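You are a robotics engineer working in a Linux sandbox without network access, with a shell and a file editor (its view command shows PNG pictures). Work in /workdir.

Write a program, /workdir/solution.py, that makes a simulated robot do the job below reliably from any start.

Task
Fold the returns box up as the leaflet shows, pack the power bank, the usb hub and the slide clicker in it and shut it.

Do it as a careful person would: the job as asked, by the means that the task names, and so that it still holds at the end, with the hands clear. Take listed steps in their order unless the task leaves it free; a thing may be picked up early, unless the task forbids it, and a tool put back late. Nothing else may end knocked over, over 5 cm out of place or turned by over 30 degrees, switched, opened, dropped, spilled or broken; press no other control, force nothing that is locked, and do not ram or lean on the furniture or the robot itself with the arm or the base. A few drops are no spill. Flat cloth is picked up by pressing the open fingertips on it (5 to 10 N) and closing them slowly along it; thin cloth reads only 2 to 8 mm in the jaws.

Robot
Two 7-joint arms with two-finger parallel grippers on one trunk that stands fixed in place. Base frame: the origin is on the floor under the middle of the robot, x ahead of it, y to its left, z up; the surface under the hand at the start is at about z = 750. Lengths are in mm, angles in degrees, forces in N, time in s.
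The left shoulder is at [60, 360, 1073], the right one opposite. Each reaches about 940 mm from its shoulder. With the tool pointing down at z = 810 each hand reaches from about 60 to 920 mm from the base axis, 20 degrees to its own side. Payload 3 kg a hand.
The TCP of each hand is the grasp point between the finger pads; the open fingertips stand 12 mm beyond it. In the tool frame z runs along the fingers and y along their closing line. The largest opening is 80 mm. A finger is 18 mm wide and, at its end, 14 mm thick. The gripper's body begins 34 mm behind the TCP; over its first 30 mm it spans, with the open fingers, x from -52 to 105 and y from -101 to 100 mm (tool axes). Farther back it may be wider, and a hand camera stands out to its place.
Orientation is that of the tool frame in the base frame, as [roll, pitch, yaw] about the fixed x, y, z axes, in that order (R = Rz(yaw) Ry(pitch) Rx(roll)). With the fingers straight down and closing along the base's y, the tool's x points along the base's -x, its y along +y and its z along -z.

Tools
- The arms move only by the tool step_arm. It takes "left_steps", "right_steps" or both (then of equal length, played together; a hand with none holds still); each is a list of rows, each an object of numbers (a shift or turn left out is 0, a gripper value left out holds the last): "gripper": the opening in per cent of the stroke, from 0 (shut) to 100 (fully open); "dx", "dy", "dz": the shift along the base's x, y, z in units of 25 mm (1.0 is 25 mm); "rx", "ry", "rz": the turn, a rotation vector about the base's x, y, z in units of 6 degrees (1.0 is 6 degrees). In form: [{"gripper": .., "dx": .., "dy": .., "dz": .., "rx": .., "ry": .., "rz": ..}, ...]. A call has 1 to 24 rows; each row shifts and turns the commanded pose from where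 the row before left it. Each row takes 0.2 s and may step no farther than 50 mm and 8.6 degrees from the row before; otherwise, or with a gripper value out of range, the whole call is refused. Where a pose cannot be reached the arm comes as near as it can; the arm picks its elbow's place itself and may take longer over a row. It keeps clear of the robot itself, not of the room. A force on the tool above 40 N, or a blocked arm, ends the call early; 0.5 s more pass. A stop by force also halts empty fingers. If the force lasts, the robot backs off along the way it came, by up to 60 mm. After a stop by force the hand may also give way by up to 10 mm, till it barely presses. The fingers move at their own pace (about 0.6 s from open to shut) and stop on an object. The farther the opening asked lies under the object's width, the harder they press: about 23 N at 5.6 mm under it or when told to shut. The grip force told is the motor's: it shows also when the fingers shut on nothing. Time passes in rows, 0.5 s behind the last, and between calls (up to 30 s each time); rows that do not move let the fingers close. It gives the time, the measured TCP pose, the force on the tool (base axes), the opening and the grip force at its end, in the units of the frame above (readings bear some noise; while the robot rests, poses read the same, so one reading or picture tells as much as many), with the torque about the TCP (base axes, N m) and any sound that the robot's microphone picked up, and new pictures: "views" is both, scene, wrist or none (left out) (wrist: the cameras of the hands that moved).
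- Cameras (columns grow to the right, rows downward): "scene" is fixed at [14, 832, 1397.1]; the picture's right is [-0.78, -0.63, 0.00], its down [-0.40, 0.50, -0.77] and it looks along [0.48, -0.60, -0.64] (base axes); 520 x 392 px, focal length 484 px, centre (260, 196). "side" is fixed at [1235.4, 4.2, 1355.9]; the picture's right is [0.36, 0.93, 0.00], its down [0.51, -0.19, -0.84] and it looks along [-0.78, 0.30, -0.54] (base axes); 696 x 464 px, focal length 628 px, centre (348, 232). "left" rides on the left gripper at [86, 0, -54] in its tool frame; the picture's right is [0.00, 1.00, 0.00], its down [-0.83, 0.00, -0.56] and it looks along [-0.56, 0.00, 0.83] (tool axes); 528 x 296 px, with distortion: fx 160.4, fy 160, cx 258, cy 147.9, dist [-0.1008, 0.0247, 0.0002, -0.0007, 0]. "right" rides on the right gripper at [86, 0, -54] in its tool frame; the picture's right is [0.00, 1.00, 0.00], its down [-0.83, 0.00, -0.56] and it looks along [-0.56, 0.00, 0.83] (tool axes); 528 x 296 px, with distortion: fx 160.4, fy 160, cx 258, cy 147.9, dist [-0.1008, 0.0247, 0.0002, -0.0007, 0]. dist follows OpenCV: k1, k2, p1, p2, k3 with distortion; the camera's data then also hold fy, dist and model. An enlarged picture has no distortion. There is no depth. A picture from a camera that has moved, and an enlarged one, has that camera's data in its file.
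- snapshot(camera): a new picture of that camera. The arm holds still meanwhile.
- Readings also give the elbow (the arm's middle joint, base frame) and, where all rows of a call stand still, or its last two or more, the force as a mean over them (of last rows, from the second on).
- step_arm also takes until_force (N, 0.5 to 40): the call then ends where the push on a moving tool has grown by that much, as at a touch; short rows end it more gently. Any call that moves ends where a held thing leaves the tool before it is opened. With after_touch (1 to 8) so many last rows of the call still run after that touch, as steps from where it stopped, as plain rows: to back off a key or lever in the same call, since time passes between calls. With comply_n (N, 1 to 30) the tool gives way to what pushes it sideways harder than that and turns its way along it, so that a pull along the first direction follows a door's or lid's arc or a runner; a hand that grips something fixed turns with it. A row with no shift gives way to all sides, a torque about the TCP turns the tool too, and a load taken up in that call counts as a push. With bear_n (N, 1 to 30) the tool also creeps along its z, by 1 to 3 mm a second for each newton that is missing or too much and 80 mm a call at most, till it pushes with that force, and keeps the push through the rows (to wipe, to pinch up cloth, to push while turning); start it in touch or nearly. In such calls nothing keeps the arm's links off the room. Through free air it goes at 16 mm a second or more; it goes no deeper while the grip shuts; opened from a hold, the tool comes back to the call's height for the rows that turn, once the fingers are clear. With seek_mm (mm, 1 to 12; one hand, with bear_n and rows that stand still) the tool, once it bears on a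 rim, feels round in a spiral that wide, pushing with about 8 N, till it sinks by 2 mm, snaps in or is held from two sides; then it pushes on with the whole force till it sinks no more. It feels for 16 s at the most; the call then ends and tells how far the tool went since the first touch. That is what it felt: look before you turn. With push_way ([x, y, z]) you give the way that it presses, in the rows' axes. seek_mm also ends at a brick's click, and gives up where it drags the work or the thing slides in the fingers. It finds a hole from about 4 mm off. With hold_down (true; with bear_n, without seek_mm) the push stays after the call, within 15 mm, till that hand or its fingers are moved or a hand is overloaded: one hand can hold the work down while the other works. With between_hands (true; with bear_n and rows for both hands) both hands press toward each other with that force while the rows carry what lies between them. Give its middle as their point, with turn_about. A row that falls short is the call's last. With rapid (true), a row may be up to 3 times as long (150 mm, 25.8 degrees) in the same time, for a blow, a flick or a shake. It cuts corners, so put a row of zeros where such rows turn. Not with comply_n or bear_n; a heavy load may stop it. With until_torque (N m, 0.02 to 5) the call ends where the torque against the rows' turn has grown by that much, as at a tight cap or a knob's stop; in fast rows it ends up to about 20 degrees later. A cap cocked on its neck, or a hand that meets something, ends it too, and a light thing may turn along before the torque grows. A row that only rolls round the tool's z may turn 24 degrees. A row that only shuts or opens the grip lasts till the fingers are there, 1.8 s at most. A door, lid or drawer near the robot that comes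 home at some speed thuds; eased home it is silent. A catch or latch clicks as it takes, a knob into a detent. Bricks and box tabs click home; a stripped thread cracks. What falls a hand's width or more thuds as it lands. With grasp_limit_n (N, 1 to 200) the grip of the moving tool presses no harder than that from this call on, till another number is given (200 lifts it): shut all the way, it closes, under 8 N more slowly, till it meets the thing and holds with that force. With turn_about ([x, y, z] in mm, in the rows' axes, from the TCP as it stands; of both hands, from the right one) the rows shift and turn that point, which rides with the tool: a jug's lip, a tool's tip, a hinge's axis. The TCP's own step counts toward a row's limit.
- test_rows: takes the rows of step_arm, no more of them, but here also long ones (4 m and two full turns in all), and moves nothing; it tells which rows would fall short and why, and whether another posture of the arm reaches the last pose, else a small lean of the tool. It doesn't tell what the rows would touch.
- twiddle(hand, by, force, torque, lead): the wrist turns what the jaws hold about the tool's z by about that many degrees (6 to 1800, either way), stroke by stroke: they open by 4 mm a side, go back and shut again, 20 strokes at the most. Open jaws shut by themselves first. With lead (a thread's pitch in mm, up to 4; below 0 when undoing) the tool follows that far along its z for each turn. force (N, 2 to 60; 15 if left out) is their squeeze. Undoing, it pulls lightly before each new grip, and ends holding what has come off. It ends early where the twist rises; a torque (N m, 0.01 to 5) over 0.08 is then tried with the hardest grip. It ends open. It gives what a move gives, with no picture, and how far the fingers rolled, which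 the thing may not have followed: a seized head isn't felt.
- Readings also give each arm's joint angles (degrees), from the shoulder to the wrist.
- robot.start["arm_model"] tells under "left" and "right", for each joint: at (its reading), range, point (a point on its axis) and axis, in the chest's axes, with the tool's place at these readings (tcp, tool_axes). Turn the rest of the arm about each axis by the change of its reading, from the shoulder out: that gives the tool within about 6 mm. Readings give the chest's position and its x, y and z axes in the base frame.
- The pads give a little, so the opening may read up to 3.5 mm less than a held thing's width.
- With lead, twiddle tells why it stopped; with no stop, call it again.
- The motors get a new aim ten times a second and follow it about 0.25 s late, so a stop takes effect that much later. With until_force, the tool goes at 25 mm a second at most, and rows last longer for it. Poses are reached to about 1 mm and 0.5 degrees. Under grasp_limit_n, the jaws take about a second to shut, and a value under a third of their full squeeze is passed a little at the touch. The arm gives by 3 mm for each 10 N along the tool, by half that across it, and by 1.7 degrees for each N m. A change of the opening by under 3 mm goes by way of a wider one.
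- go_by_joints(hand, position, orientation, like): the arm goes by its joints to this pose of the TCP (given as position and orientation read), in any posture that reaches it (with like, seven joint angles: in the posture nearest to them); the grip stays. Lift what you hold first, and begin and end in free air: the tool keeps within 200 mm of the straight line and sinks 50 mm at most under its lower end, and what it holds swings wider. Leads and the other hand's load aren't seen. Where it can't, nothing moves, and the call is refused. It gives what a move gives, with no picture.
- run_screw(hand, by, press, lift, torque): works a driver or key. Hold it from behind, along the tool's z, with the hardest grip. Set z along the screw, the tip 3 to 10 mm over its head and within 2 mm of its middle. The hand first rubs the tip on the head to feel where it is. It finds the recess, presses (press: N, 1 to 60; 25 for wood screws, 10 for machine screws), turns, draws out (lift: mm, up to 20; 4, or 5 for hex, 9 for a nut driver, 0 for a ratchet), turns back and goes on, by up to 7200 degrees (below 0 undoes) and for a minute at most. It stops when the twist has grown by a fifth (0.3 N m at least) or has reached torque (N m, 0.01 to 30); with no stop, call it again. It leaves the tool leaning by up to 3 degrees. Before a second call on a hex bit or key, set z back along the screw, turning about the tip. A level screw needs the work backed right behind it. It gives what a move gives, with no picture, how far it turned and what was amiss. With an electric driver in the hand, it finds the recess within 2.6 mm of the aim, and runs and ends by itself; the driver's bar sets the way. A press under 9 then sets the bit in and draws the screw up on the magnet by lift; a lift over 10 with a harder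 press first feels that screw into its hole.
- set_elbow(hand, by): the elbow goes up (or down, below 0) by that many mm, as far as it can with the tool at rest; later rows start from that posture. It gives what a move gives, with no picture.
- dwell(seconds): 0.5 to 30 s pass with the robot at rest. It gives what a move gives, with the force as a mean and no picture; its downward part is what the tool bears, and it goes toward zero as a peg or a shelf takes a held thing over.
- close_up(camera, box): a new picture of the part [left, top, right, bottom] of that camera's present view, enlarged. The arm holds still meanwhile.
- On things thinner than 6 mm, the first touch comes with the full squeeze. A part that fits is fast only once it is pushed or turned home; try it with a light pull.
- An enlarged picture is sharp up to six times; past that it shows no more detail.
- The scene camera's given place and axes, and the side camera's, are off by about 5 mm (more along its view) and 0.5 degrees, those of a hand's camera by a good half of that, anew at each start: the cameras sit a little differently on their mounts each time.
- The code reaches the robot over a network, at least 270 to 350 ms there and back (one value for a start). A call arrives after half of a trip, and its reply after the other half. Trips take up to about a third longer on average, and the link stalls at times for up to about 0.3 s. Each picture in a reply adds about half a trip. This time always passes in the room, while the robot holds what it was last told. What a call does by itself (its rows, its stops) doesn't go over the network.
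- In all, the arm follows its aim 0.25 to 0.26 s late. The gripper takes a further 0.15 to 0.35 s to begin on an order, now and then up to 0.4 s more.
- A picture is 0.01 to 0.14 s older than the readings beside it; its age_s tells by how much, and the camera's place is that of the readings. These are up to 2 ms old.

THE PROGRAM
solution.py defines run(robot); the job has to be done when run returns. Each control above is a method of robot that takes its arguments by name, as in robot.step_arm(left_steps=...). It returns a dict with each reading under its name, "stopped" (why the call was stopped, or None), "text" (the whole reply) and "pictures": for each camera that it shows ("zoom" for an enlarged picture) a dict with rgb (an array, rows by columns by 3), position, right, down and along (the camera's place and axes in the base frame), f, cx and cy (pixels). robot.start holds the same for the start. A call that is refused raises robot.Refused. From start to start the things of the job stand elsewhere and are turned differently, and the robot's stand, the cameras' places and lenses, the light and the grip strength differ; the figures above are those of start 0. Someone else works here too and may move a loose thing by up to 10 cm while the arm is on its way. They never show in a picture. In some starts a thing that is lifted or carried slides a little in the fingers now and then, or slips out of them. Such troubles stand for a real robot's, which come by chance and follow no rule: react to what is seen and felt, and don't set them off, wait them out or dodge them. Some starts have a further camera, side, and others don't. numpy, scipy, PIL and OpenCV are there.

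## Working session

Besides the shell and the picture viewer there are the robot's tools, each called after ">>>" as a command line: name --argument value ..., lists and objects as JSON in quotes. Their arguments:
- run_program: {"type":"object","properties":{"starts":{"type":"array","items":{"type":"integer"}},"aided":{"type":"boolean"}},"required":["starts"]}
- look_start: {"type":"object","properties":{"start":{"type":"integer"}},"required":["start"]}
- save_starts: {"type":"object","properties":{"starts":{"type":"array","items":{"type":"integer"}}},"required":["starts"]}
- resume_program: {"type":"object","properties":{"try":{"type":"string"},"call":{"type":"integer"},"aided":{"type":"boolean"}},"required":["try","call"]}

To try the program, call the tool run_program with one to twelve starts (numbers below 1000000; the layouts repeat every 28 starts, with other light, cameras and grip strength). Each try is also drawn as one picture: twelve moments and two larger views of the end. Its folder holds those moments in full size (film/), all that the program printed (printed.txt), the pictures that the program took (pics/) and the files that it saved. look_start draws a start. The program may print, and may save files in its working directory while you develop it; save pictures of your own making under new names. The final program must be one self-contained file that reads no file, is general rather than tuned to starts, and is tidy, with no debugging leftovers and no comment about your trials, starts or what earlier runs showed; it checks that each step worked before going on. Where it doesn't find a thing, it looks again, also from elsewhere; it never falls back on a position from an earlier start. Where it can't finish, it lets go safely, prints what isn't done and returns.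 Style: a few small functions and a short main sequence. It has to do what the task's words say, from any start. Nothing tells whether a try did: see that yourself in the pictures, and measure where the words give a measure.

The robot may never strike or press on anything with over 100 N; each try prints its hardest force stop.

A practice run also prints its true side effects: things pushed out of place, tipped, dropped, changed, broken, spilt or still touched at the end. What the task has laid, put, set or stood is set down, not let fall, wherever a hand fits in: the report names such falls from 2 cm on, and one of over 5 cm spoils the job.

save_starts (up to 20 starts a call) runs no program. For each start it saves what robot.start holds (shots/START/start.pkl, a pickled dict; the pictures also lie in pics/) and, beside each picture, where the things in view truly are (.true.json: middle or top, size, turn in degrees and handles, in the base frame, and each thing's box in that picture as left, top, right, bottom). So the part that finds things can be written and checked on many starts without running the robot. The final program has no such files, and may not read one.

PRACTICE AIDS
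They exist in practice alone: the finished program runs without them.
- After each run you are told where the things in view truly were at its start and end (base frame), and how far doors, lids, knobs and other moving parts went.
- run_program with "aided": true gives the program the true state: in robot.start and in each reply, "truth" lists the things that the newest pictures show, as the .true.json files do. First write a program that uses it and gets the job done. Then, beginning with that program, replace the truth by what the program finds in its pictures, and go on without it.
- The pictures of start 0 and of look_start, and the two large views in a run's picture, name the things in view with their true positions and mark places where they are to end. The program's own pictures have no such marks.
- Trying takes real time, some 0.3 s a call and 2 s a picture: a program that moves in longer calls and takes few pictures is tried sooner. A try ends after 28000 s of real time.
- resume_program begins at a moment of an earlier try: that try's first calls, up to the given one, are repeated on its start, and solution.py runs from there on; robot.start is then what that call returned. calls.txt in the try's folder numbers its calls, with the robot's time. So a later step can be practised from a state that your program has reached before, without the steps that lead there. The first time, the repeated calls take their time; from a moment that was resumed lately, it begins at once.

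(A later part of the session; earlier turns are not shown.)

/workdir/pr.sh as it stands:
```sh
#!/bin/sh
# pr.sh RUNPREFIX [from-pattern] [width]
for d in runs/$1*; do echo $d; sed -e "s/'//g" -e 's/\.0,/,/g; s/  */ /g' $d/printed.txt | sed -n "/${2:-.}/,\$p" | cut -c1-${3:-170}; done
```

>>> run_program --starts '[7,9,17,0]' --aided true

```text
start 7: the program ran to its end; ended at 913 s after 363 calls; force stops 1, the hardest at 40 N; side effects: none; picture: runs/061_start7/film.png
truly, at the start (base frame, mm): returns box middle [705.0, 333.0, 751.0], turned -4.0 degrees; power bank middle [700.0, 49.0, 760.0], turned 137.0 degrees; returns box inside top [705.0, 335.0, 753.0], turned -4.0 degrees; usb hub middle [683.0, -108.0, 759.0], turned 33.0 degrees; slide clicker middle [798.0, -98.0, 760.0], turned 151.0 degrees; returns box left back ear middle [586.0, 444.0, 751.0], turned to 0.0 degrees (shut 90.0, open 0.0); returns box left side middle [578.0, 343.0, 751.0], turned to 0.0 degrees (shut 90.0, open 0.0); returns box left lid wing middle [604.0, 544.0, 751.0], turned to 0.0 degrees (shut 90.0, open 0.0); returns box back wall middle [713.0, 435.0, 751.0], turned to -0.0 degrees (shut 90.0, open 0.0); returns box left front ear middle [570.0, 241.0, 751.0], turned to -0.0 degrees (shut 90.0, open 0.0); returns box lid middle [720.0, 532.0, 751.0], turned to 0.0 degrees (shut 90.0, open 0.0); returns box front wall middle [697.0, 231.0, 751.0], turned to -0.0 degrees (shut 90.0, open 0.0); returns box lid flap middle [727.0, 624.0, 751.0], turned to 0.0 degrees (shut 90.0, open 0.0); returns box wall top middle [695.0, 202.0, 751.0], turned to -0.0 degrees (shut 90.0, open 0.0); returns box inner wall middle [692.0, 174.0, 751.0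], turned to -0.0 degrees (shut 90.0, open 0.0); returns box right back ear middle [839.0, 425.0, 751.0], turned to 0.0 degrees (shut 90.0, open 0.0)
truly, at the end (base frame, mm): returns box middle [581.0, 53.0, 752.0], turned 1.0 degrees; power bank middle [623.0, -331.0, 760.0], turned 180.0 degrees; returns box inside top [581.0, 55.0, 753.0], turned 1.0 degrees; usb hub middle [532.0, -329.0, 759.0], turned 90.0 degrees; slide clicker middle [712.0, -331.0, 760.0], turned -180.0 degrees
truly, parts that move: returns box left back ear turns from 90 (shut) to 0 (open) degrees: 0 at the start, -58 to 150.9 on the way, 89.3 at the end; returns box left side turns from 90 (shut) to 0 (open) degrees: 0 at the start, 0 to 154.5 on the way, 90.3 at the end; returns box left lid wing turns from 90 (shut) to 0 (open) degrees: 0 at the start, 0 to 0.3 on the way, 0.3 at the end; returns box back wall turns from 90 (shut) to 0 (open) degrees: -0 at the start, -1.9 to 7.7 on the way, -1 at the end; returns box left front ear turns from 90 (shut) to 0 (open) degrees: -0 at the start, -58.1 to 150.5 on the way, 88.5 at the end; returns box lid turns from 90 (shut) to 0 (open) degrees: 0 at the start, -0.2 to 1.6 on the way, 0.7 at the end; returns box front wall turns from 90 (shut) to 0 (open) degrees: -0 at the start, -1.2 to 90.5 on the way, 49.2 at the end; returns box lid flap turns from 90 (shut) to 0 (open) degrees: 0 at the start, 0 to 0.1 on the way, 0.1 at the end
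ip [-69.8  24.1] gap 37.5 0.0 F [-0.4  0.1] [90, 70, 108] [ 1.3 -1.6] 0
   259 tip [-69.5  24. ] gap 36.3 0.1 F [ 0.2 -0.6] [90, 70, 108] [ 1.3 -1.6] 0
   261 tip [-71.6  68.2] gap 36.3 0.1 F [ 0.1 -0.7] [90, 70, 108] [ 1.3 -1.6] 0
roll_front 266 739 [578.9  54. ] 0.8 err [ 0.9 -0. ] fw:90/90 wt:80/70 iw:100/108 clk 0
seat_tabs 275 756 [579.4  54.3] 0.8 err [1.4 0.3] wt:85/70 iw:95/107 clk 0
   281 tip [-68.4  24.8] gap 52.8 0.0 F [-0.  -0.1] [90, 70, 107] [-0.4 -0.3] 0
   283 tip [-69.3  23. ] gap 52.8 0.1 F [1.  0.5] [90, 70, 106] [-0.4 -0.3] 0
   285 tip [-77.   25.5] gap 15.7 18.8 F [2.5 0.3] [90, 68, 112] [-0.4 -1.3] 0
   287 tip [-77.4  26.4] gap 14.5 27.1 F [2.9 3.1] [90, 68, 112] [ 0.6 -1.3] 0
   289 tip [-77.7  25.2] gap 18.2 1.1 F [ 3.8 -1.2] [90, 70, 108] [ 0.6 -1.3] 0
   291 tip [-68.7  21.7] gap 37.5 0.1 F [-0.1  0.8] [90, 70, 108] [ 0.6 -1.3] 0
   293 tip [-68.7  21.8] gap 36.2 0.5 F [-0.3  0.6] [90, 70, 108] [ 0.6 -1.3] 0
   295 tip [-69.5  66.7] gap 36.2 0.1 F [-0.1 -1.7] [90, 70, 107] [ 0.6 -1.3] 0
roll_front 300 796 [580.9  53.5] 0.8 err [1.9 0.5] wt:85/70 iw:95/107 clk 0
seat_tabs 309 813 [581.3  53.5] 0.7 err [1.3 0.5] wt:87/70 iw:93/107 clk 0
   315 tip [-68.2  21.3] gap 52.6 0.0 F [ 0.6 -0.2] [90, 70, 106] [-1.3 -0.5] 0
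   317 tip [-68.8  23.8] gap 52.6 0.1 F [0.1 0.3] [90, 70, 106] [-1.3 -0.5] 0
   319 tip [-76.4  28. ] gap 15.6 19.5 F [3.6 0.2] [90, 69, 111] [-1.3 -0.5] 0
   321 tip [-76.7  28.5] gap 14.7 27.3 F [3.  1.9] [90, 69, 111] [-1.3 -0.5] 0
   323 tip [-75.1  29.4] gap 19.7 7.4 F [3.3 0.5] [89, 72, 100] [-1.3 -0.5] 0
   325 tip [-69.8  24.8] gap 36.8 0.6 F [0.2 0.4] [88, 72, 83] [-1.3 -0.5] 0
   327 tip [-69.8  24.7] gap 36.4 0.1 F [1.1 1.8] [88, 71, 84] [-1.3 -0.5] 0
   329 tip [-70.1  69. ] gap 36.3 0.1 F [0.7 0.5] [52, 54, 63] [-1.3 -0.5] 0
roll_front 334 854 [581.5  52. ] 0.9 err [ 1.5 -1. ] fw:90/52 wt:87/54 iw:93/63 clk 0
seat_tabs 343 871 [581.2  51.7] 0.7 err [ 1.2 -1.3] fw:90/52 wt:-9/54 iw:96/66 clk 0
roll_front: stopped in row 16 (right hand): the force on the tool passed its limit at 40 N (the readings are from after the stop); the commanded pose is now the measured one
   352 tip [-47.9  51.3] gap 80.1 0.0 F [0.1 0.9] [49, 59, 63] [-0.1  1.3] 0
   354 tip [-46.7 110.9] gap 80.1 0.1 F [0.7 0.2] [49, 57, 63] [-0.1  1.3] 0
roll_front 359 902 [582.3  50.6] 0.8 err [ 1.3 -2.4] fw:90/49 wt:-9/57 iw:96/63 clk 0
fold_up: the front wall's tabs did not click home
Not done: the box is not folded up, not packed, not shut.

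start 9: the program ran to its end; ended at 776 s after 285 calls; force stops 1, the hardest at 40 N; side effects: none; picture: runs/061_start9/film.png
truly, at the start (base frame, mm): returns box middle [448.0, 176.0, 751.0], turned 24.0 degrees; power bank middle [367.0, -133.0, 760.0], turned 86.0 degrees; returns box inside top [447.0, 177.0, 753.0], turned 24.0 degrees; usb hub middle [468.0, -219.0, 759.0], turned -77.0 degrees; slide clicker middle [584.0, -98.0, 760.0], turned -168.0 degrees; returns box right side middle [564.0, 228.0, 751.0], turned to 0.0 degrees (shut 90.0, open 0.0); returns box right back ear middle [521.0, 321.0, 751.0], turned to 0.0 degrees (shut 90.0, open 0.0); returns box back wall middle [406.0, 269.0, 751.0], turned to -0.0 degrees (shut 90.0, open 0.0); returns box right front ear middle [606.0, 135.0, 751.0], turned to -0.0 degrees (shut 90.0, open 0.0); returns box front wall middle [490.0, 83.0, 751.0], turned to -0.0 degrees (shut 90.0, open 0.0); returns box right lid wing middle [470.0, 408.0, 751.0], turned to 0.0 degrees (shut 90.0, open 0.0); returns box inner wall middle [514.0, 31.0, 751.0], turned to -0.0 degrees (shut 90.0, open 0.0); returns box wall top middle [502.0, 56.0, 751.0], turned to -0.0 degrees (shut 90.0, open 0.0); returns box lid middle [365.0, 357.0, 751.0], turned to -0.0 degrees (shut 90.0, open 0.0); returns box left side middle [332.0, 123.0, 751.0], turned to 0.0 degrees (shut 90.0, open 0.0); returns box left front ear middle [375.0, 30.0, 751.0], turned to -0.0 degrees (shut 90.0, open 0.0)
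truly, at the end (base frame, mm): returns box middle [397.0, -23.0, 752.0], turned 1.0 degrees; power bank middle [383.0, -332.0, 760.0], turned 180.0 degrees; returns box inside top [397.0, -21.0, 753.0], turned 1.0 degrees; usb hub middle [468.0, -332.0, 759.0], turned -90.0 degrees; slide clicker middle [561.0, -329.0, 760.0], turned 180.0 degrees; returns box inner wall middle [399.0, -110.0, 801.0], turned to 61.7 degrees (shut 90.0, open 0.0); returns box wall top middle [400.0, -135.0, 791.0], turned to 56.9 degrees (shut 90.0, open 0.0)
truly, parts that move: returns box right side turns from 90 (shut) to 0 (open) degrees: 0 at the start, 0 to 152 on the way, 90.6 at the end; returns box right back ear turns from 90 (shut) to 0 (open) degrees: 0 at the start, -49.5 to 150.7 on the way, 89.7 at the end; returns box back wall turns from 90 (shut) to 0 (open) degrees: -0 at the start, -0.9 to 7.9 on the way, -0.1 at the end; returns box right front ear turns from 90 (shut) to 0 (open) degrees: -0 at the start, -49.6 to 150.4 on the way, 87.6 at the end; returns box front wall turns from 90 (shut) to 0 (open) degrees: -0 at the start, -2.4 to 90.5 on the way, 44.8 at the end; returns box right lid wing turns from 90 (shut) to 0 (open) degrees: 0 at the start, -0.1 to 37.3 on the way, 15.7 at the end; returns box inner wall turns from 90 (shut) to 0 (open) degrees: -0 at the start, -0 to 111.9 on the way, 61.7 at the end; returns box wall top turns from 90 (shut) to 0 (open) degrees: -0 at the start, -0.1 to 98 on the way, 56.9 at the end
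 [-2.2  4.5]  clk 0
slide_blank 66 142 [392.8  -9.9] 1.7 err [-3.2  4.1]  clk 0
slide_blank 91 191 [394.4 -11.7] 1.6 err [-1.6  2.3]  clk 0
slide_blank 101 213 [383.  -22.7] -0.2 err [-1.   2.3]  clk 0
raise_far_panels 117 260 [391.9 -24.8] 0.6 err [-1.1  2.2] fs:14/17 fw:12/16 clk 0
fold_near_side 135 330 [395.4 -24.6] 1.0 err [-0.6  2.4] ns:85/88 nfe:-19/-17 nbe:-20/-17 clk 0
fold_far_side 155 405 [395.5 -25.1] 1.1 err [-0.5  1.9] fs:91/91 ffe:-27/-26 fbe:-27/-26 clk 0
fold_front_ears 180 505 [394.  -24.3] 0.7 err [-1.   1.7] nfe:91/90 ffe:90/90 clk 0
fold_back_ears 204 604 [393.5 -23.1] 1.0 err [-0.5  1.9] nbe:91/89 fbe:90/90 clk 0
raise_front 221 643 [393.  -22.4] 1.2 err [-1.   1.6] fw:39/38 clk 0
   226 tip [-215.9   42.5] gap 60.1 0.0 F [ 0.7 -0.3] [38, 1, 1] [ 1.9 -2.6] 0
   228 tip [-217.7   39.3] gap 60.1 0.1 F [-0.1  0.1] [38, 1, 1] [ 1.9 -2.6] 0
   231 tip [-64.   42.8] gap 59.8 0.0 F [-1.8  2.3] [90, 96, 10] [ 2.9 -1.6] 0
   233 tip [-66.4  21.1] gap 40.5 3.0 F [-1.5  5.9] [90, 98, 51] [ 2.9 -1.6] 0
   235 tip [-75.7  25.1] gap 18.8 13.4 F [4.3 0.9] [90, 70, 104] [ 1.9 -1.6] 0
   237 tip [-77.7  25.3] gap 14.4 37.2 F [-1.4  3.8] [90, 68, 112] [ 1.9 -1.6] 0
   239 tip [-76.8  25.6] gap 18.6 8.1 F [2.7 0.9] [90, 71, 104] [ 1.9 -2.6] 0
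   241 tip [-69.7  20.3] gap 36.6 1.9 F [-1.5  0.9] [88, 71, 82] [ 2.9 -2.6] 0
   243 tip [-69.3  20. ] gap 36.2 2.3 F [-1.1  1.7] [90, 72, 83] [ 2.9 -2.6] 0
   245 tip [-66.1  66.3] gap 35.5 0.1 F [ 0.5 -0.1] [52, 56, 62] [ 2.9 -2.6] 0
roll_front 250 697 [395.  -22.8] 1.2 err [-1.   1.2] fw:56/52 wt:131/56 iw:65/62 clk 0
roll_front: stopped in row 18 (right hand): the force on the tool passed its limit at 40 N (the readings are from after the stop); the commanded pose is now the measured one
   259 tip [-68.5  39.7] gap 72.5 0.0 F [-0.1 -0.1] [45, 57, 62] [ 3.  -0.3] 0
   261 tip [-59.4  98.1] gap 72.5 0.2 F [ 0.5 -0.2] [45, 57, 62] [ 3.  -0.3] 0
roll_front 266 732 [396.8 -21.7] 1.2 err [-1.2  1.3] fw:47/45 wt:128/57 iw:77/62 clk 0
roll_front: right hand out of reach, approached as far as the arm can: row 13 (row 13: the arm would meet the other arm; short by 17.0 mm and 5.0 degrees)
   274 tip [-93.4 148.9] gap 69.0 0.1 F [-1.2 -0.3] [45, 57, 62] [ 0.2 -1.3] 0
   276 tip [-89.2 209.2] gap 69.0 0.0 F [ 0.1 -0.7] [45, 57, 62] [ 0.2 -1.3] 0
roll_front 281 764 [396.5 -21.5] 1.2 err [-0.5  1.5] fw:46/45 wt:113/57 iw:92/62 clk 0
fold_up: roll front did not work
Not done: the box is not folded up, not packed, not shut.

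start 17: the program ran to its end; ended at 774 s after 287 calls; force stops 1, the hardest at 40 N; side effects: returns box on the floor; picture: runs/061_start17/film.png
truly, at the start (base frame, mm): returns box middle [621.0, 165.0, 751.0], turned 25.0 degrees; power bank middle [887.0, -57.0, 760.0], turned -21.0 degrees; returns box inside top [620.0, 167.0, 753.0], turned 25.0 degrees; usb hub middle [468.0, -227.0, 759.0], turned -97.0 degrees; slide clicker middle [618.0, -130.0, 760.0], turned -143.0 degrees; returns box left lid wing middle [431.0, 301.0, 751.0], turned to 0.0 degrees (shut 90.0, open 0.0); returns box left back ear middle [463.0, 205.0, 751.0], turned to 0.0 degrees (shut 90.0, open 0.0); returns box lid middle [538.0, 346.0, 751.0], turned to -0.0 degrees (shut 90.0, open 0.0); returns box back wall middle [578.0, 258.0, 751.0], turned to -0.0 degrees (shut 90.0, open 0.0); returns box lid flap middle [499.0, 430.0, 751.0], turned to -0.0 degrees (shut 90.0, open 0.0); returns box left side middle [506.0, 112.0, 751.0], turned to 0.0 degrees (shut 90.0, open 0.0); returns box right lid wing middle [642.0, 398.0, 751.0], turned to 0.0 degrees (shut 90.0, open 0.0); returns box right back ear middle [694.0, 311.0, 751.0], turned to 0.0 degrees (shut 90.0, open 0.0); returns box inner wall middle [688.0, 20.0, 751.0], turned to -0.0 degrees (shut 90.0, open 0.0); returns box right side middle [737.0, 218.0, 751.0], turned to 0.0 degrees (shut 90.0, open 0.0); returns box left front ear middle [549.0, 19.0, 751.0], turned to -0.0 degrees (shut 90.0, open 0.0)
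truly, at the end (base frame, mm): returns box middle [187.0, -579.0, 1.0], turned 5.0 degrees; power bank middle [662.0, -333.0, 760.0], turned 1.0 degrees; returns box inside top [187.0, -577.0, 3.0], turned 5.0 degrees; usb hub middle [480.0, -332.0, 759.0], turned -90.0 degrees; slide clicker middle [571.0, -334.0, 760.0], turned 180.0 degrees
truly, parts that move: returns box left lid wing turns from 90 (shut) to 0 (open) degrees: 0 at the start, 0 to 0.2 on the way, 0.2 at the end; returns box left back ear turns from 90 (shut) to 0 (open) degrees: 0 at the start, -55.2 to 147.5 on the way, 78.5 at the end; returns box lid turns from 90 (shut) to 0 (open) degrees: -0 at the start, -0.1 to 7.6 on the way, 7.6 at the end; returns box back wall turns from 90 (shut) to 0 (open) degrees: -0 at the start, -2 to 7.5 on the way, 6.7 at the end; returns box lid flap turns from 90 (shut) to 0 (open) degrees: -0 at the start, -0 to 0.2 on the way, 0.1 at the end; returns box left side turns from 90 (shut) to 0 (open) degrees: 0 at the start, 0 to 153.6 on the way, 89.3 at the end; returns box right lid wing turns from 90 (shut) to 0 (open) degrees: 0 at the start, -0.1 to 37.8 on the way, 15.9 at the end; returns box right back ear turns from 90 (shut) to 0 (open) degrees: 0 at the start, -40.2 to 151.1 on the way, 89.7 at the end
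find_all 5 420.0 {'power': [884.0, -56.0, 70.0], 'usb h': [468.0, -224.0, 80.0], 'slide': [620.0, -132.0, 130.0]} 
 hover usb hub 8 0.67 [2.1 0.2] [2.1 3.2]
 hover slide clicker 19 0.79 [-3.2  5. ] [-1.2  3. ]
find 42 420.0 {'power': [744.0, -108.0, 70.0], 'usb h': [480.0, -330.0, 90.0], 'slide': [570.0, -330.0, 90.0]} 
 hover power bank 45 0.8 [3.1 2.1] [3.1 3.1]
carry 58 122 [622.5 165.5] 24.8 err [1.5 0.5]  clk 0
slide_blank: stopped in row 5 (left hand): the force on the tool passed its limit at 40 N (the readings are from after the stop); the commanded pose is now the measured one
slide_blank 78 168 [588.1 116.1] 15.8 err [1.1 0.1]  clk 0
slide_blank 91 204 [532.5  42.9] 1.3 err [ 0.5 -0.1]  clk 0
slide_blank 116 256 [531.9  44. ] 1.5 err [-0.1  1. ]  clk 0
raise_far_panels 133 306 [539.  41.] 2.6 err [-0.  1.] fs:15/17 fw:12/16 clk 0
fold_near_side 151 376 [540.3  41.7] 3.0 err [0.3 0.7] ns:93/92 nfe:-31/-30 nbe:-30/-30 clk 0
fold_far_side 171 451 [540.3  41.9] 3.1 err [0.3 0.9] fs:91/89 ffe:-22/-21 fbe:-22/-21 clk 0
fold_front_ears 196 551 [540.7  42.2] 3.0 err [0.7 1.2] nfe:90/90 ffe:90/90 clk 0
fold_back_ears: left hand out of reach, approached as far as the arm can: row 24 (row 24: joint 3, 7 at its end (1 is at the shoulder); short by 3.0 mm and 4.0 degrees)
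fold_back_ears 221 636 [539.7  41.6] 3.3 err [-0.3  0.6] ns:93/78 nbe:90/79 fbe:90/90 clk 0
raise_front 238 678 [540.1  42.2] 3.2 err [-0.9  1.2] fw:38/37 ns:93/78 clk 0
   244 tip [-217.8   39.1] gap 60.2 0.0 F [-0.8 -0.6] [37, 1, 1] [ 0.8 -1.3] 0
   246 tip [-218.7   38.7] gap 60.2 0.1 F [-0.4 -0.7] [37, 1, 1] [ 0.8 -1.3] 0
   249 tip [-65.9  48.6] gap 59.6 0.0 F [-3.   6.8] [91, 49, 56] [ 1.8 -1.3] 0
   251 tip [-66.1  21.6] gap 42.7 9.5 F [ 3.5 -1.1] [87, 75, 70] [ 1.8 -1.3] 0
   253 tip [-74.9  26.7] gap 19.4 7.5 F [ 7.2 -3.7] [90, 49, 124] [ 1.8 -2.3] 0
   255 tip [-76.9  27.4] gap 13.0 26.0 F [1.4 1.4] [90, 59, 120] [ 1.7 -3.3] 0
   257 tip [-77.4  27.4] gap 16.2 1.2 F [ 2.3 -1.3] [90, 60, 118] [ 1.7 -3.3] 0
   259 tip [-69.7  23.2] gap 37.5 1.7 F [-2.4  1.1] [90, 41, 69] [ 1.7 -3.3] 0
   261 tip [-69.7  23.2] gap 37.5 1.2 F [-2.   0.5] [90, 41, 69] [ 1.7 -3.3] 0
   263 tip [-69.   68.3] gap 36.4 0.4 F [-0.4  0.2] [71, 41, 71] [ 1.9 -0.3] 0
fold_up: the box is not to be seen as it should be
Not done: the box is not folded up, not packed, not shut.

start 0: the program ran to its end; ended at 880 s after 354 calls; force stops 1, the hardest at 40 N; side effects: none; picture: runs/061_start0/film.png
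truly, at the start (base frame, mm): returns box middle [491.0, 329.0, 751.0], turned -21.0 degrees; power bank middle [508.0, 2.0, 760.0], turned -39.0 degrees; returns box inside top [491.0, 331.0, 753.0], turned -21.0 degrees; usb hub middle [661.0, 117.0, 759.0], turned 81.0 degrees; slide clicker middle [629.0, 3.0, 760.0], turned -115.0 degrees; returns box left side middle [372.0, 376.0, 751.0], turned to 0.0 degrees (shut 90.0, open 0.0); returns box left back ear middle [410.0, 471.0, 751.0], turned to 0.0 degrees (shut 90.0, open 0.0); returns box back wall middle [528.0, 425.0, 751.0], turned to -0.0 degrees (shut 90.0, open 0.0); returns box left front ear middle [335.0, 281.0, 751.0], turned to -0.0 degrees (shut 90.0, open 0.0); returns box left lid wing middle [456.0, 560.0, 751.0], turned to 0.0 degrees (shut 90.0, open 0.0); returns box lid middle [564.0, 515.0, 751.0], turned to 0.0 degrees (shut 90.0, open 0.0); returns box front wall middle [453.0, 234.0, 751.0], turned to -0.0 degrees (shut 90.0, open 0.0); returns box right front ear middle [571.0, 188.0, 751.0], turned to -0.0 degrees (shut 90.0, open 0.0); returns box wall top middle [443.0, 207.0, 751.0], turned to -0.0 degrees (shut 90.0, open 0.0); returns box inner wall middle [432.0, 181.0, 751.0], turned to -0.0 degrees (shut 90.0, open 0.0); returns box right side middle [609.0, 283.0, 751.0], turned to 0.0 degrees (shut 90.0, open 0.0)
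truly, at the end (base frame, mm): returns box middle [445.0, 24.0, 751.0], turned -1.0 degrees; power bank middle [381.0, -323.0, 760.0], turned 0.0 degrees; returns box inside top [445.0, 26.0, 753.0], turned -1.0 degrees; usb hub middle [560.0, -324.0, 759.0], turned 90.0 degrees; slide clicker middle [469.0, -325.0, 760.0], turned 0.0 degrees; returns box inner wall middle [444.0, -72.0, 817.0], turned to 72.3 degrees (shut 90.0, open 0.0)
truly, parts that move: returns box left side turns from 90 (shut) to 0 (open) degrees: 0 at the start, 0 to 148.1 on the way, 89 at the end; returns box left back ear turns from 90 (shut) to 0 (open) degrees: 0 at the start, -34 to 151.2 on the way, 89.9 at the end; returns box back wall turns from 90 (shut) to 0 (open) degrees: -0 at the start, -5.3 to 7.5 on the way, 5.8 at the end; returns box left front ear turns from 90 (shut) to 0 (open) degrees: -0 at the start, -34 to 151.4 on the way, 89.9 at the end; returns box left lid wing turns from 90 (shut) to 0 (open) degrees: 0 at the start, 0 to 0.3 on the way, 0.3 at the end; returns box lid turns from 90 (shut) to 0 (open) degrees: 0 at the start, -0.1 to 6.6 on the way, -0.1 at the end; returns box front wall turns from 90 (shut) to 0 (open) degrees: -0 at the start, -0.4 to 90.5 on the way, 51.8 at the end; returns box right front ear turns from 90 (shut) to 0 (open) degrees: -0 at the start, -43.5 to 151.2 on the way, 89.9 at the end
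 90] [ 1.4 -3.9] 0
   280 tip [-75.3  29.3] gap 35.5 1.6 F [-2.5 -0.2] [85, 34, 72] [ 1.4 -3.9] 0
   282 tip [-76.4  29.6] gap 31.5 22.8 F [-4.5  0. ] [86, 8, 97] [ 1.4 -3.9] 0
   284 tip [-75.4  29.4] gap 36.5 6.5 F [-2.5  0.5] [84, 29, 67] [ 1.4 -3.9] 0
   286 tip [-76.   29.5] gap 32.7 21.6 F [-3.6  0.9] [86, 0, 94] [ 1.4 -3.9] 0
   288 tip [-75.2  29.9] gap 36.0 1.7 F [-1.9  0.6] [85, 22, 70] [ 1.4 -3.9] 0
   290 tip [-76.6  30. ] gap 30.4 23.2 F [-4.   1.8] [86, -12, 102] [ 1.4 -3.9] 0
   292 tip [-76.7  30.3] gap 33.2 0.8 F [-0.9  1.5] [85, 14, 77] [ 1.4 -3.9] 0
   294 tip [-70.   24.6] gap 37.9 1.4 F [-1.6  0.5] [90, 19, 74] [ 1.4 -3.9] 0
   296 tip [-70.1  24.5] gap 36.8 1.1 F [-1.1  1.9] [90, 20, 71] [ 1.4 -3.9] 0
   298 tip [-68.3  68.9] gap 36.2 0.1 F [-0.6  0.5] [75, 20, 69] [ 1.4 -0.9] 0
roll_front 303 789 [442.4  11.2] -0.8 err [-0.6 -0.8] fw:51/52 wt:13/17 iw:69/65 clk 0
   309 tip [-78.1  22.1] gap 80.0 0.0 F [0.2 1.6] [41, 29, 78] [ 0.6 -0.2] 0
   311 tip [-78.9  21.4] gap 80.0 0.0 F [-0.5 -0.4] [40, 28, 80] [ 0.6 -0.2] 0
   314 tip [-63.7  48.7] gap 49.9 14.5 F [-7.3  0.8] [72, 9, 96] [1.6 0.8] 0
   317 tip [-66.3  28.1] gap 44.2 19.7 F [6.4 7.6] [86, 19, 120] [ 2.6 -0.2] 0
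   319 tip [-73.9  28.8] gap 44.2 19.8 F [16.4  0.5] [87, 18, 121] [ 1.7 -7.2] 0
   321 tip [-74.   28.9] gap 44.2 19.3 F [15.9  1.1] [87, 18, 122] [ 1.7 -7.2] 0
   323 tip [-73.4  29.1] gap 48.0 0.8 F [-2.3  0.8] [82, 17, 74] [ 2.7 -5.2] 0
   325 tip [-74.  30.] gap 30.5 22.6 F [-4.   3.5] [90, -20, 107] [ 2.7 -5.2] 0
   327 tip [-75.6  30.2] gap 33.4 0.9 F [-1.6  1.1] [87, 4, 84] [ 2.7 -5.2] 0
   329 tip [-76.4  31.2] gap 28.7 22.8 F [-4.   4.1] [88, -22, 108] [ 2.7 -5.2] 0
   331 tip [-78.2  31. ] gap 32.4 2.0 F [-2.  0.] [85, 5, 85] [ 2.7 -5.2] 0
   333 tip [-78.6  31. ] gap 28.3 21.5 F [-3.8  0.8] [86, -20, 107] [ 2.7 -5.2] 0
   335 tip [-77.8  31.3] gap 45.7 0.2 F [-0.9 -0.1] [84, 7, 84] [ 2.7 -4.2] 0
   337 tip [-78.7  31.5] gap 28.6 21.6 F [-4.   1.7] [85, -19, 107] [ 2.7 -4.2] 0
   339 tip [-77.5  31.2] gap 31.9 1.5 F [-0.8  0.9] [85, 3, 87] [ 2.7 -4.2] 0
   341 tip [-72.4  25.2] gap 36.8 0.6 F [-1.1  1. ] [89, 10, 83] [ 2.7 -4.2] 0
   343 tip [-72.4  25.1] gap 36.8 0.9 F [-0.7  1.4] [89, 10, 83] [ 2.7 -4.2] 0
   345 tip [-71.8  69.2] gap 37.2 0.4 F [-1.3  0.3] [73, 9, 79] [ 2.6 -2.2] 0
roll_front 350 869 [444.8  23.5] -0.6 err [-0.2 -0.5] fw:51/52 wt:6/6 iw:73/72 clk 0
fold_up: roll front did not work
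Not done: the box is not folded up, not packed, not shut.
```

```bash
cd /workdir; ./pr.sh 061_start7 raise_front 120 | head -24;  ./pr.sh 061_start0 fold_near_side 130 | head -26; ./pr.sh 057 raise_front 120 | head -60
```

```text
runs/061_start7
raise_front 236 685 [576.7 55.6] 0.6 err [0.7 0.6] fw:41/40 clk 0
 242 tip [-213.2 45.4] gap 59.6 0.0 F [0.5 0. ] [40, 1, 1] [-0.7 -0.6] 0
 244 tip [-216.2 43.8] gap 59.6 0.1 F [-1.1 -0.4] [40, 1, 1] [-0.7 -0.6] 0
 247 tip [-67.6 47.2] gap 59.3 0.1 F [-2.1 2.8] [90, 91, 10] [ 1.3 -0.6] 0
 249 tip [-66.3 25.5] gap 39.7 0.3 F [2.2 4.2] [90, 98, 48] [ 1.3 -0.6] 0
 251 tip [-73.7 29. ] gap 21.9 20.5 F [6.2 2.9] [90, 74, 95] [ 1.3 -1.6] 0
 253 tip [-77.6 28.6] gap 15.1 25.0 F [0.7 2.8] [90, 70, 110] [ 1.3 -1.6] 0
 255 tip [-78.5 27. ] gap 18.6 1.1 F [ 1.9 -0.6] [90, 70, 109] [ 1.3 -1.6] 0
 257 tip [-69.8 24.1] gap 37.5 0.0 F [-0.4 0.1] [90, 70, 108] [ 1.3 -1.6] 0
 259 tip [-69.5 24. ] gap 36.3 0.1 F [ 0.2 -0.6] [90, 70, 108] [ 1.3 -1.6] 0
 261 tip [-71.6 68.2] gap 36.3 0.1 F [ 0.1 -0.7] [90, 70, 108] [ 1.3 -1.6] 0
roll_front 266 739 [578.9 54. ] 0.8 err [ 0.9 -0. ] fw:90/90 wt:80/70 iw:100/108 clk 0
seat_tabs 275 756 [579.4 54.3] 0.8 err [1.4 0.3] wt:85/70 iw:95/107 clk 0
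 281 tip [-68.4 24.8] gap 52.8 0.0 F [-0. -0.1] [90, 70, 107] [-0.4 -0.3] 0
 283 tip [-69.3 23. ] gap 52.8 0.1 F [1. 0.5] [90, 70, 106] [-0.4 -0.3] 0
 285 tip [-77. 25.5] gap 15.7 18.8 F [2.5 0.3] [90, 68, 112] [-0.4 -1.3] 0
 287 tip [-77.4 26.4] gap 14.5 27.1 F [2.9 3.1] [90, 68, 112] [ 0.6 -1.3] 0
 289 tip [-77.7 25.2] gap 18.2 1.1 F [ 3.8 -1.2] [90, 70, 108] [ 0.6 -1.3] 0
 291 tip [-68.7 21.7] gap 37.5 0.1 F [-0.1 0.8] [90, 70, 108] [ 0.6 -1.3] 0
 293 tip [-68.7 21.8] gap 36.2 0.5 F [-0.3 0.6] [90, 70, 108] [ 0.6 -1.3] 0
 295 tip [-69.5 66.7] gap 36.2 0.1 F [-0.1 -1.7] [90, 70, 107] [ 0.6 -1.3] 0
roll_front 300 796 [580.9 53.5] 0.8 err [1.9 0.5] wt:85/70 iw:95/107 clk 0
seat_tabs 309 813 [581.3 53.5] 0.7 err [1.3 0.5] wt:87/70 iw:93/107 clk 0
runs/061_start0
fold_near_side 140 351 [443.2 4.6] -0.2 err [-0.8 -0.4] ns:88/88 nfe:-19/-17 nbe:-19/-17 clk 0
fold_far_side 160 423 [443.2 3.7] -0.2 err [ 0.2 -0.3] fs:90/90 ffe:-23/-23 fbe:-23/-23 clk 0
fold_front_ears 184 520 [441.8 3.4] -0.6 err [-0.2 -0.6] nfe:90/91 ffe:90/90 clk 0
fold_back_ears 209 619 [441.4 3. ] -0.4 err [-0.6 -1. ] nbe:91/90 fbe:91/91 clk 0
raise_front 226 657 [441.7 0.8] -0.3 err [-0.3 -1.2] fw:38/36 clk 0
 232 tip [-219.8 39.2] gap 59.5 0.1 F [0.1 0.3] [36, 1, 1] [0.3 1.2] 0
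 234 tip [-218.9 39.2] gap 59.5 0.0 F [ 1. -0.3] [36, 1, 1] [0.3 1.2] 0
 237 tip [-65.2 46.1] gap 60.3 0.1 F [0.1 2.9] [90, 93, 10] [0.3 1.2] 0
 239 tip [-65.1 24.7] gap 40.3 0.2 F [1.9 3.9] [90, 98, 50] [0.3 1.2] 0
 241 tip [-72.4 27.6] gap 24.8 17.5 F [7.8 2. ] [89, 80, 86] [0.3 0.2] 0
 243 tip [-76.2 28.4] gap 15.0 23.6 F [-1.1 5.6] [90, 70, 110] [0.3 0.2] 0
 245 tip [-74.1 29.7] gap 20.1 7.9 F [ 5.7 -0.4] [89, 73, 99] [0.3 0.2] 0
 247 tip [-68.5 22.8] gap 37.1 1.2 F [-1.4 1.5] [88, 72, 83] [0.3 0.2] 0
 249 tip [-67.8 23.1] gap 35.5 1.2 F [-0.1 -0.2] [90, 73, 82] [0.3 0.2] 0
 251 tip [-68.1 68. ] gap 35.1 0.1 F [0.5 0.2] [52, 56, 61] [0.3 0.2] 0
roll_front 256 712 [441.6 -0.1] -0.3 err [-0.4 -1.1] fw:51/52 wt:49/56 iw:64/61 clk 0
 262 tip [-76. 21.2] gap 79.9 0.0 F [-0.5 -0.1] [52, 56, 61] [0.4 1.1] 0
 264 tip [-77.9 21.8] gap 79.9 0.0 F [1.2 0.1] [52, 56, 61] [0.4 1.1] 0
 267 tip [-59.3 47.4] gap 46.7 1.6 F [-1.7 -0.4] [80, 56, 61] [2.3 3.1] 0
 270 tip [-64.4 28. ] gap 46.1 19.8 F [7.4 5.4] [85, 30, 110] [2.4 2.1] 0
 272 tip [-73.3 28.5] gap 45.8 19.6 F [14.9 -0.6] [86, 30, 110] [ 1.4 -6.9] 0
 274 tip [-73.4 28.6] gap 45.8 19.7 F [16.2 -0.1] [86, 30, 110] [ 1.4 -6.9] 0
 276 tip [-72.7 28.6] gap 49.4 1.9 F [-1.9 1.9] [81, 42, 65] [ 1.4 -4.9] 0
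 278 tip [-73.7 29.3] gap 32.2 21.8 F [-4.9 4.7] [89, 12, 90] [ 1.4 -3.9] 0
 280 tip [-75.3 29.3] gap 35.5 1.6 F [-2.5 -0.2] [85, 34, 72] [ 1.4 -3.9] 0
runs/057_start0
raise_front 207 641 [438.9 33.6] 0.5 err [-0.1 -0.4] fw:32/36 clk 0
 213 tip [-227.9 40.7] gap 59.5 0.1 F [-0.3 -0.4] [36, 1, 1] [ 0.1 -0.6] 0
 215 tip [-224.3 42.5] gap 59.5 0.0 F [0.9 0.1] [36, 1, 1] [ 0.1 -0.6] 0
 218 tip [-59.9 45.1] gap 64.1 0.0 F [-1.3 1.9] [90, 92, 9] [1.1 0.4] 0
roll_front: stopped in row 6 (right hand): the force on the tool passed its limit at 44 N (the readings are from after t
 223 tip [-66.9 40.4] gap 77.0 0.1 F [-0.1 1.2] [64, 69, 6] [1.1 1.4] 0
 225 tip [-58.7 97.5] gap 77.0 0.0 F [ 0.2 -0.6] [51, 51, 4] [2.2 6.4] 0
roll_front 228 684 [440.2 39.6] 0.6 err [-0.8 -0.4] fw:50/51 wt:21/51 iw:37/4 clk 0
 233 tip [-203.3 66. ] gap 59.9 0.0 F [0.5 0.9] [51, 51, 4] [0.8 0.3] 0
 235 tip [-202.1 67.8] gap 59.9 0.0 F [-0.8 0.1] [51, 51, 4] [0.8 0.3] 0
 238 tip [-62. 48.2] gap 65.1 2.5 F [-4.9 11.2] [56, 104, 5] [0.8 0.3] 0
roll_front: stopped in row 6 (right hand): the force on the tool passed its limit at 50 N (the readings are from after t
 243 tip [-64.8 41.3] gap 64.6 0.2 F [-0.6 -0.3] [50, 57, 4] [ 0. 20.4] 0
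 245 tip [-55.8 98.7] gap 64.6 0.0 F [-0.3 -0.6] [50, 57, 4] [ 0. 20.4] 0
roll_front 248 724 [440. 59.6] 0.5 err [ 0. -0.4] fw:49/50 wt:20/57 iw:45/4 clk 0
 253 tip [-80.7 20.1] gap 79.9 1.3 F [-12.9 6.7] [18, 96, 6] [2. 4.4] 0
 255 tip [-80.1 20.6] gap 79.9 0.9 F [-13.1 6.8] [18, 96, 6] [1. 4.4] 0
roll_front: stopped in row 9 (right hand): the force on the tool passed its limit at 40 N (the readings are from after t
 260 tip [-62.5 35.4] gap 79.7 0.0 F [-0.5 1. ] [36, 76, 6] [ 1.1 15.4] 0
 262 tip [-61.7 95.1] gap 79.7 0.1 F [0.1 0.2] [37, 57, 4] [ 1.1 15.4] 0
roll_front 265 758 [440.8 75. ] 0.3 err [-0.2 -0. ] fw:37/37 wt:20/57 iw:44/4 clk 0
fold_up: roll front did not work
Not done: the box is not folded up, not packed, not shut.
runs/057_start17
raise_front 199 632 [542.8 52.3] 1.9 err [0.8 1.3] fw:35/37 clk 0
 205 tip [-222.3 46.1] gap 60.1 0.1 F [-0. 0.5] [37, 1, 1] [-0.8 -1.3] 0
 207 tip [-221.2 46.6] gap 60.1 0.1 F [-0.6 -0.4] [37, 1, 1] [-0.8 -1.3] 0
 210 tip [-61.9 44.7] gap 63.5 0.0 F [-0.7 2.5] [90, 93, 9] [-0.8 -1.3] 0
 212 tip [-66.1 27.1] gap 40.4 0.8 F [0.3 6.6] [90, 98, 46] [-0.8 -1.3] 0
 214 tip [-74.4 30.2] gap 21.0 21.1 F [3.6 3.1] [90, 73, 96] [-0.8 -1.3] 0
 216 tip [-76.4 29.3] gap 19.2 0.1 F [-0.5 -0.2] [90, 70, 108] [-0.8 -1.3] 0
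 218 tip [-69.4 24.1] gap 35.5 0.2 F [-0.6 0.7] [90, 70, 108] [-0.8 -1.3] 0
 220 tip [-69.3 24.1] gap 35.5 0.4 F [-2. -0.3] [90, 70, 108] [-0.8 -1.3] 0
 222 tip [-68.8 69.6] gap 35.5 0.0 F [-0.1 0. ] [90, 70, 108] [-0.8 -1.3] 0
roll_front 225 680 [543.2 52. ] 1.9 err [1.2 1. ] fw:92/90 wt:80/70 iw:100/107 clk 0
seat_tabs 232 696 [543.2 52.2] 1.9 err [1.2 1.2] wt:87/70 iw:93/107 clk 0
seat_tabs 239 711 [543.6 52.2] 1.9 err [1.6 1.2] wt:87/70 iw:93/106 clk 0
seat_tabs 246 726 [543.8 52.3] 1.9 err [0.8 1.3] wt:87/70 iw:93/106 clk 0
fold_up: the front walls tabs did not click home
Not done: the box is not folded up, not packed, not shut.
runs/057_start7
raise_front 249 713 [575.9 43.2] 4.3 err [0.9 0.2] fw:32/37 nbe:90/64 clk 0
 254 tip [-225.2 41.2] gap 60.0 0.0 F [0.2 0.1] [36, 1, 1] [-0.9 -0.1] 0
 256 tip [-224.5 42.7] gap 60.0 0.0 F [0. 0.5] [36, 1, 1] [-0.9 -0.1] 0
 259 tip [-62.9 47.9] gap 63.1 0.0 F [-2.4 6.1] [91, 68, 34] [-0.9 -0.1] 0
 261 tip [-66.5 27.4] gap 40.2 0.7 F [0.4 5.8] [89, 98, 48] [-1. -1.1] 0
 263 tip [-75.2 30.5] gap 20.2 21.9 F [3.6 5.1] [90, 74, 96] [-2. -2.] 0
 265 tip [-77.1 30.4] gap 18.1 0.2 F [-0.7 -0.4] [90, 70, 108] [-1. -2.1] 0
 267 tip [-70. 25.4] gap 35.3 0.0 F [-0.2 -0.1] [90, 70, 108] [-1. -2.1] 0
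 269 tip [-70. 25.4] gap 35.3 0.0 F [-1.1 0.5] [90, 70, 108] [-1. -2.1] 0
 271 tip [-69.2 70.2] gap 35.3 0.0 F [-0.2 0.5] [90, 70, 108] [-1. -2.1] 0
roll_front 274 758 [575.8 41.4] 4.3 err [1.8 0.4] fw:91/90 wt:80/70 iw:100/108 nbe:90/64 clk 0
seat_tabs 281 773 [575.8 41.4] 4.3 err [1.8 0.4] wt:88/70 iw:93/107 nbe:90/64 clk 0
seat_tabs 288 788 [576.1 41. ] 4.2 err [1.1 0. ] wt:87/70 iw:93/107 nbe:90/64 clk 0
seat_tabs 295 803 [576.9 41.2] 4.3 err [ 1.9 -0.8] wt:88/70 iw:93/107 nbe:90/64 clk 0
fold_up: the front walls tabs did not click home
Not done: the box is not folded up, not packed, not shut.
runs/057_start9
raise_front 184 591 [392.3 24.5] 1.3 err [-0.7 1.5] fw:34/36 clk 0
```

View /workdir/runs/061_start17/film.png

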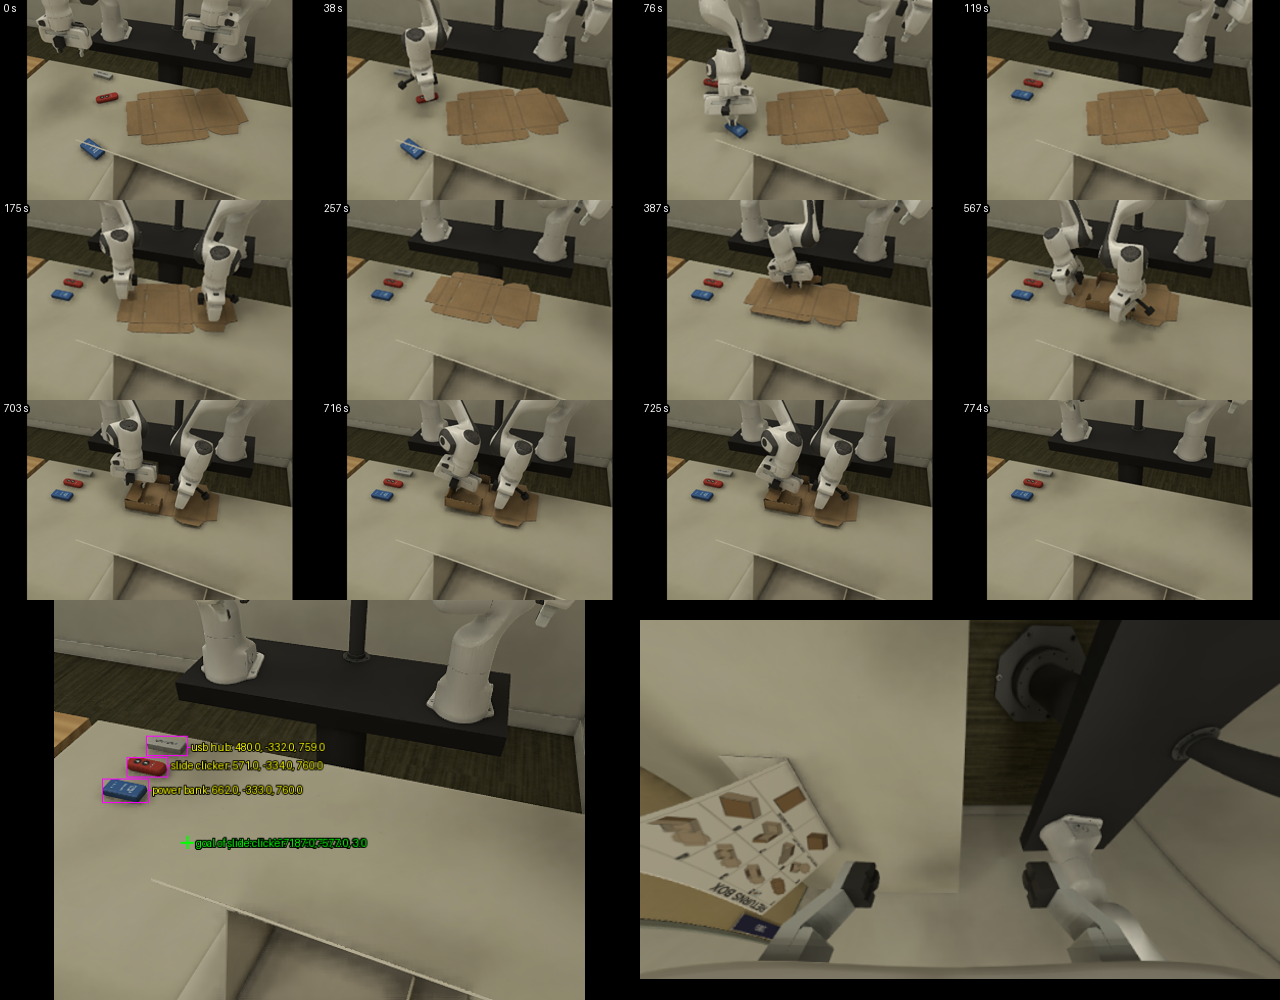

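```bash
cd /workdir; ./pr.sh 057_start9 raise_front 120 | head -20; grep -l -i "click" runs/*/printed.txt | head -30; sed -n '/def roll_front/,/def fold_far_wing/p;' dev/steps_054.py | head -70
```

```text
runs/057_start9
raise_front 184 591 [392.3 24.5] 1.3 err [-0.7 1.5] fw:34/36 clk 0
 190 tip [-224.4 45.4] gap 60.0 0.0 F [ 1.5 -0.4] [36, 1, 1] [ 0.7 -1.5] 0
 192 tip [-222.2 44.7] gap 60.0 0.2 F [0.8 0.2] [36, 1, 1] [ 0.7 -1.5] 0
 195 tip [-62.6 45. ] gap 63.5 0.0 F [0.7 1.5] [90, 93, 9] [ 0.7 -0.5] 0
 197 tip [-66.5 24.7] gap 39.6 0.6 F [2.5 4.2] [90, 98, 49] [ 0.7 -0.5] 0
 199 tip [-77.3 28.8] gap 14.4 38.8 F [0.9 5. ] [90, 69, 111] [ 1.7 -1.5] 0
 201 tip [-77.1 28.8] gap 15.0 13.2 F [0.1 1. ] [90, 74, 106] [ 1.7 -1.5] 0
 203 tip [-69. 25.] gap 35.8 0.1 F [ 0.1 -0.4] [90, 79, 100] [ 1.7 -0.5] 0
 205 tip [-69. 25.] gap 35.8 0.0 F [-0. 0.6] [90, 79, 100] [ 1.7 -0.5] 0
 207 tip [-68.6 68.1] gap 35.8 0.1 F [-0.6 -0.5] [90, 79, 100] [ 1.7 -0.5] 0
roll_front 210 638 [392.7 25.3] 1.5 err [-0.3 1.3] fw:90/90 wt:80/79 iw:100/100 clk 0
seat_tabs 217 652 [393. 25.7] 1.5 err [-1. 1.7] wt:87/87 iw:93/92 clk 2
fold_far_wing 232 700 [391.9 27.4] 1.6 err [-0.1 1.4] fw:59/60 clk 2
fold_near_wing: right hand out of reach, approached as far as the arm can: row 17 (row 17: the arm would meet the other 
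The right hand could not back off: right hand out of reach, approached as far as the arm can: row 2 (row 2: the arm woul
fold_near_wing 244 732 [392.2 29.4] 1.7 err [-0.8 1.4] nw:5/0 clk 2
fold_near_wing: right hand out of reach, approached as far as the arm can: row 17 (row 17: the arm would meet the other 
The right hand could not back off: right hand out of reach, approached as far as the arm can: row 2 (row 2: the arm woul
fold_near_wing 256 764 [393. 30.8] 1.6 err [-1. 1.8] nw:6/0 clk 2
runs/003_start5/printed.txt
runs/022_start11/printed.txt
runs/022_start3/printed.txt
runs/048_start11/printed.txt
runs/049_start11/printed.txt
runs/052_start11/printed.txt
runs/053_start11/printed.txt
runs/054_start11/printed.txt
runs/057_start0/printed.txt
runs/057_start17/printed.txt
runs/057_start7/printed.txt
runs/057_start9/printed.txt
runs/061_start0/printed.txt
runs/061_start17/printed.txt
runs/061_start7/printed.txt
runs/061_start9/printed.txt
def roll_front(arms, box, start):
    """Pushes the front wall up, rolls the inner wall over the ears and pinches its tabs home."""
    def behind(angle, clear=0):
        cos, sin = cos_sin(angle)
        return box.tip((0, -WALL - 107.5 * cos - 1.5 * sin - 48 - clear, 107.5 * sin - 13.5), upright(0), 60)

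    def way(angle):
        cos, sin = cos_sin(angle)
        return vec(-cos, sin)

    def jaws(pad, lean, gap=None):
        """The inner fingertip's edge at pad; without a gap, the outer finger on the front wall."""
        across = way(180 + lean)
        gap = (pad - vec(-WALL - 1.5, 52.6)) @ across if gap is None else gap
        return box.tip((0, *(pad - across * gap / 2)), upright(0, (0, lean)), gap)

    def edge(angle, reach):
        return vec(-WALL, 52.6) + 6.8 * way(min(188, angle / 2 + 75)) + reach * way(angle) + 0.5 * way(angle - 90)

    def over(angle, gap=None, reach=41, lean=20):
        pad = edge(angle, np.interp(angle, [130, 180], [36, reach])) - vec(12 * np.clip((190 - angle) / 40, 0, 1), 0)
        return jaws(pad, np.clip(angle - 195, 0, lean), gap)

    press(arms, box, "left", 0, 150, upright(-90, (0, 15)))
    arms.travel(120, right=behind(start, 8))
    arms.move(right=[behind(a) for a in np.linspace(start, 86, 9)] + [over(a, 64) for a in range(90, 196, 7)], rest=1)
    for lean, reach in ((20, 41), (28, 43), (12, 43)):
        try:
            arms.move(right=[over(a, g, reach, lean) for a, g in ((202, 64), (209, 60), (216, 56), (223, 51), (231, None), (240, None))], rest=3)
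            show(arms, box, '240', 'right'); truth(arms)
            pad = edge(240, reach)
            travel = (pad[0] + 69.5) / cos_sin(lean)[0]
            shut = [jaws(pad - way(180 + lean) * d, lean) for d in np.linspace(0, travel, 6)[1:]]
            arms.move(right=shut + [shut[-1].opened(0)], rest=5)
            show(arms, box, 'pinch', 'right'); truth(arms)
            arms.move(right=shut[-1].opened(arms.gap("right") - 1.5), rest=5)
            show(arms, box, 'ease', 'right'); truth(arms)
            arms.move(right=shut[-2::-1], rest=3)
            show(arms, box, 'open', 'right'); truth(arms)
            if ang('inner wall') + ang('wall top') > 170:
                return let_go(arms, "right", 36)
        except Trouble as e:
            print(e); truth(arms)
        arms.move(right=[over(a, g, reach, lean) for a, g in ((235, 50), (223, 56), (209, 62), (195, 64), (180, 64))] + [over(180, 64, 43).shifted(4 * Z)])
    raise Trouble('not locked')


def seat_front(arms, box):
    arms.travel(right=box.tip((0, -72, 62), upright(90), 70))
    arms.move(mm=1.5, rest=2, right=box.tip((0, -72, 44), upright(90)), options=dict(until_force=18))
    show(arms, box, 'seat', 'right'); truth(arms)
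    arms.move(mm=10, right=arms.aim["right"].shifted(30 * Z))


def fold_far_wing(arms, box, start, top):
```

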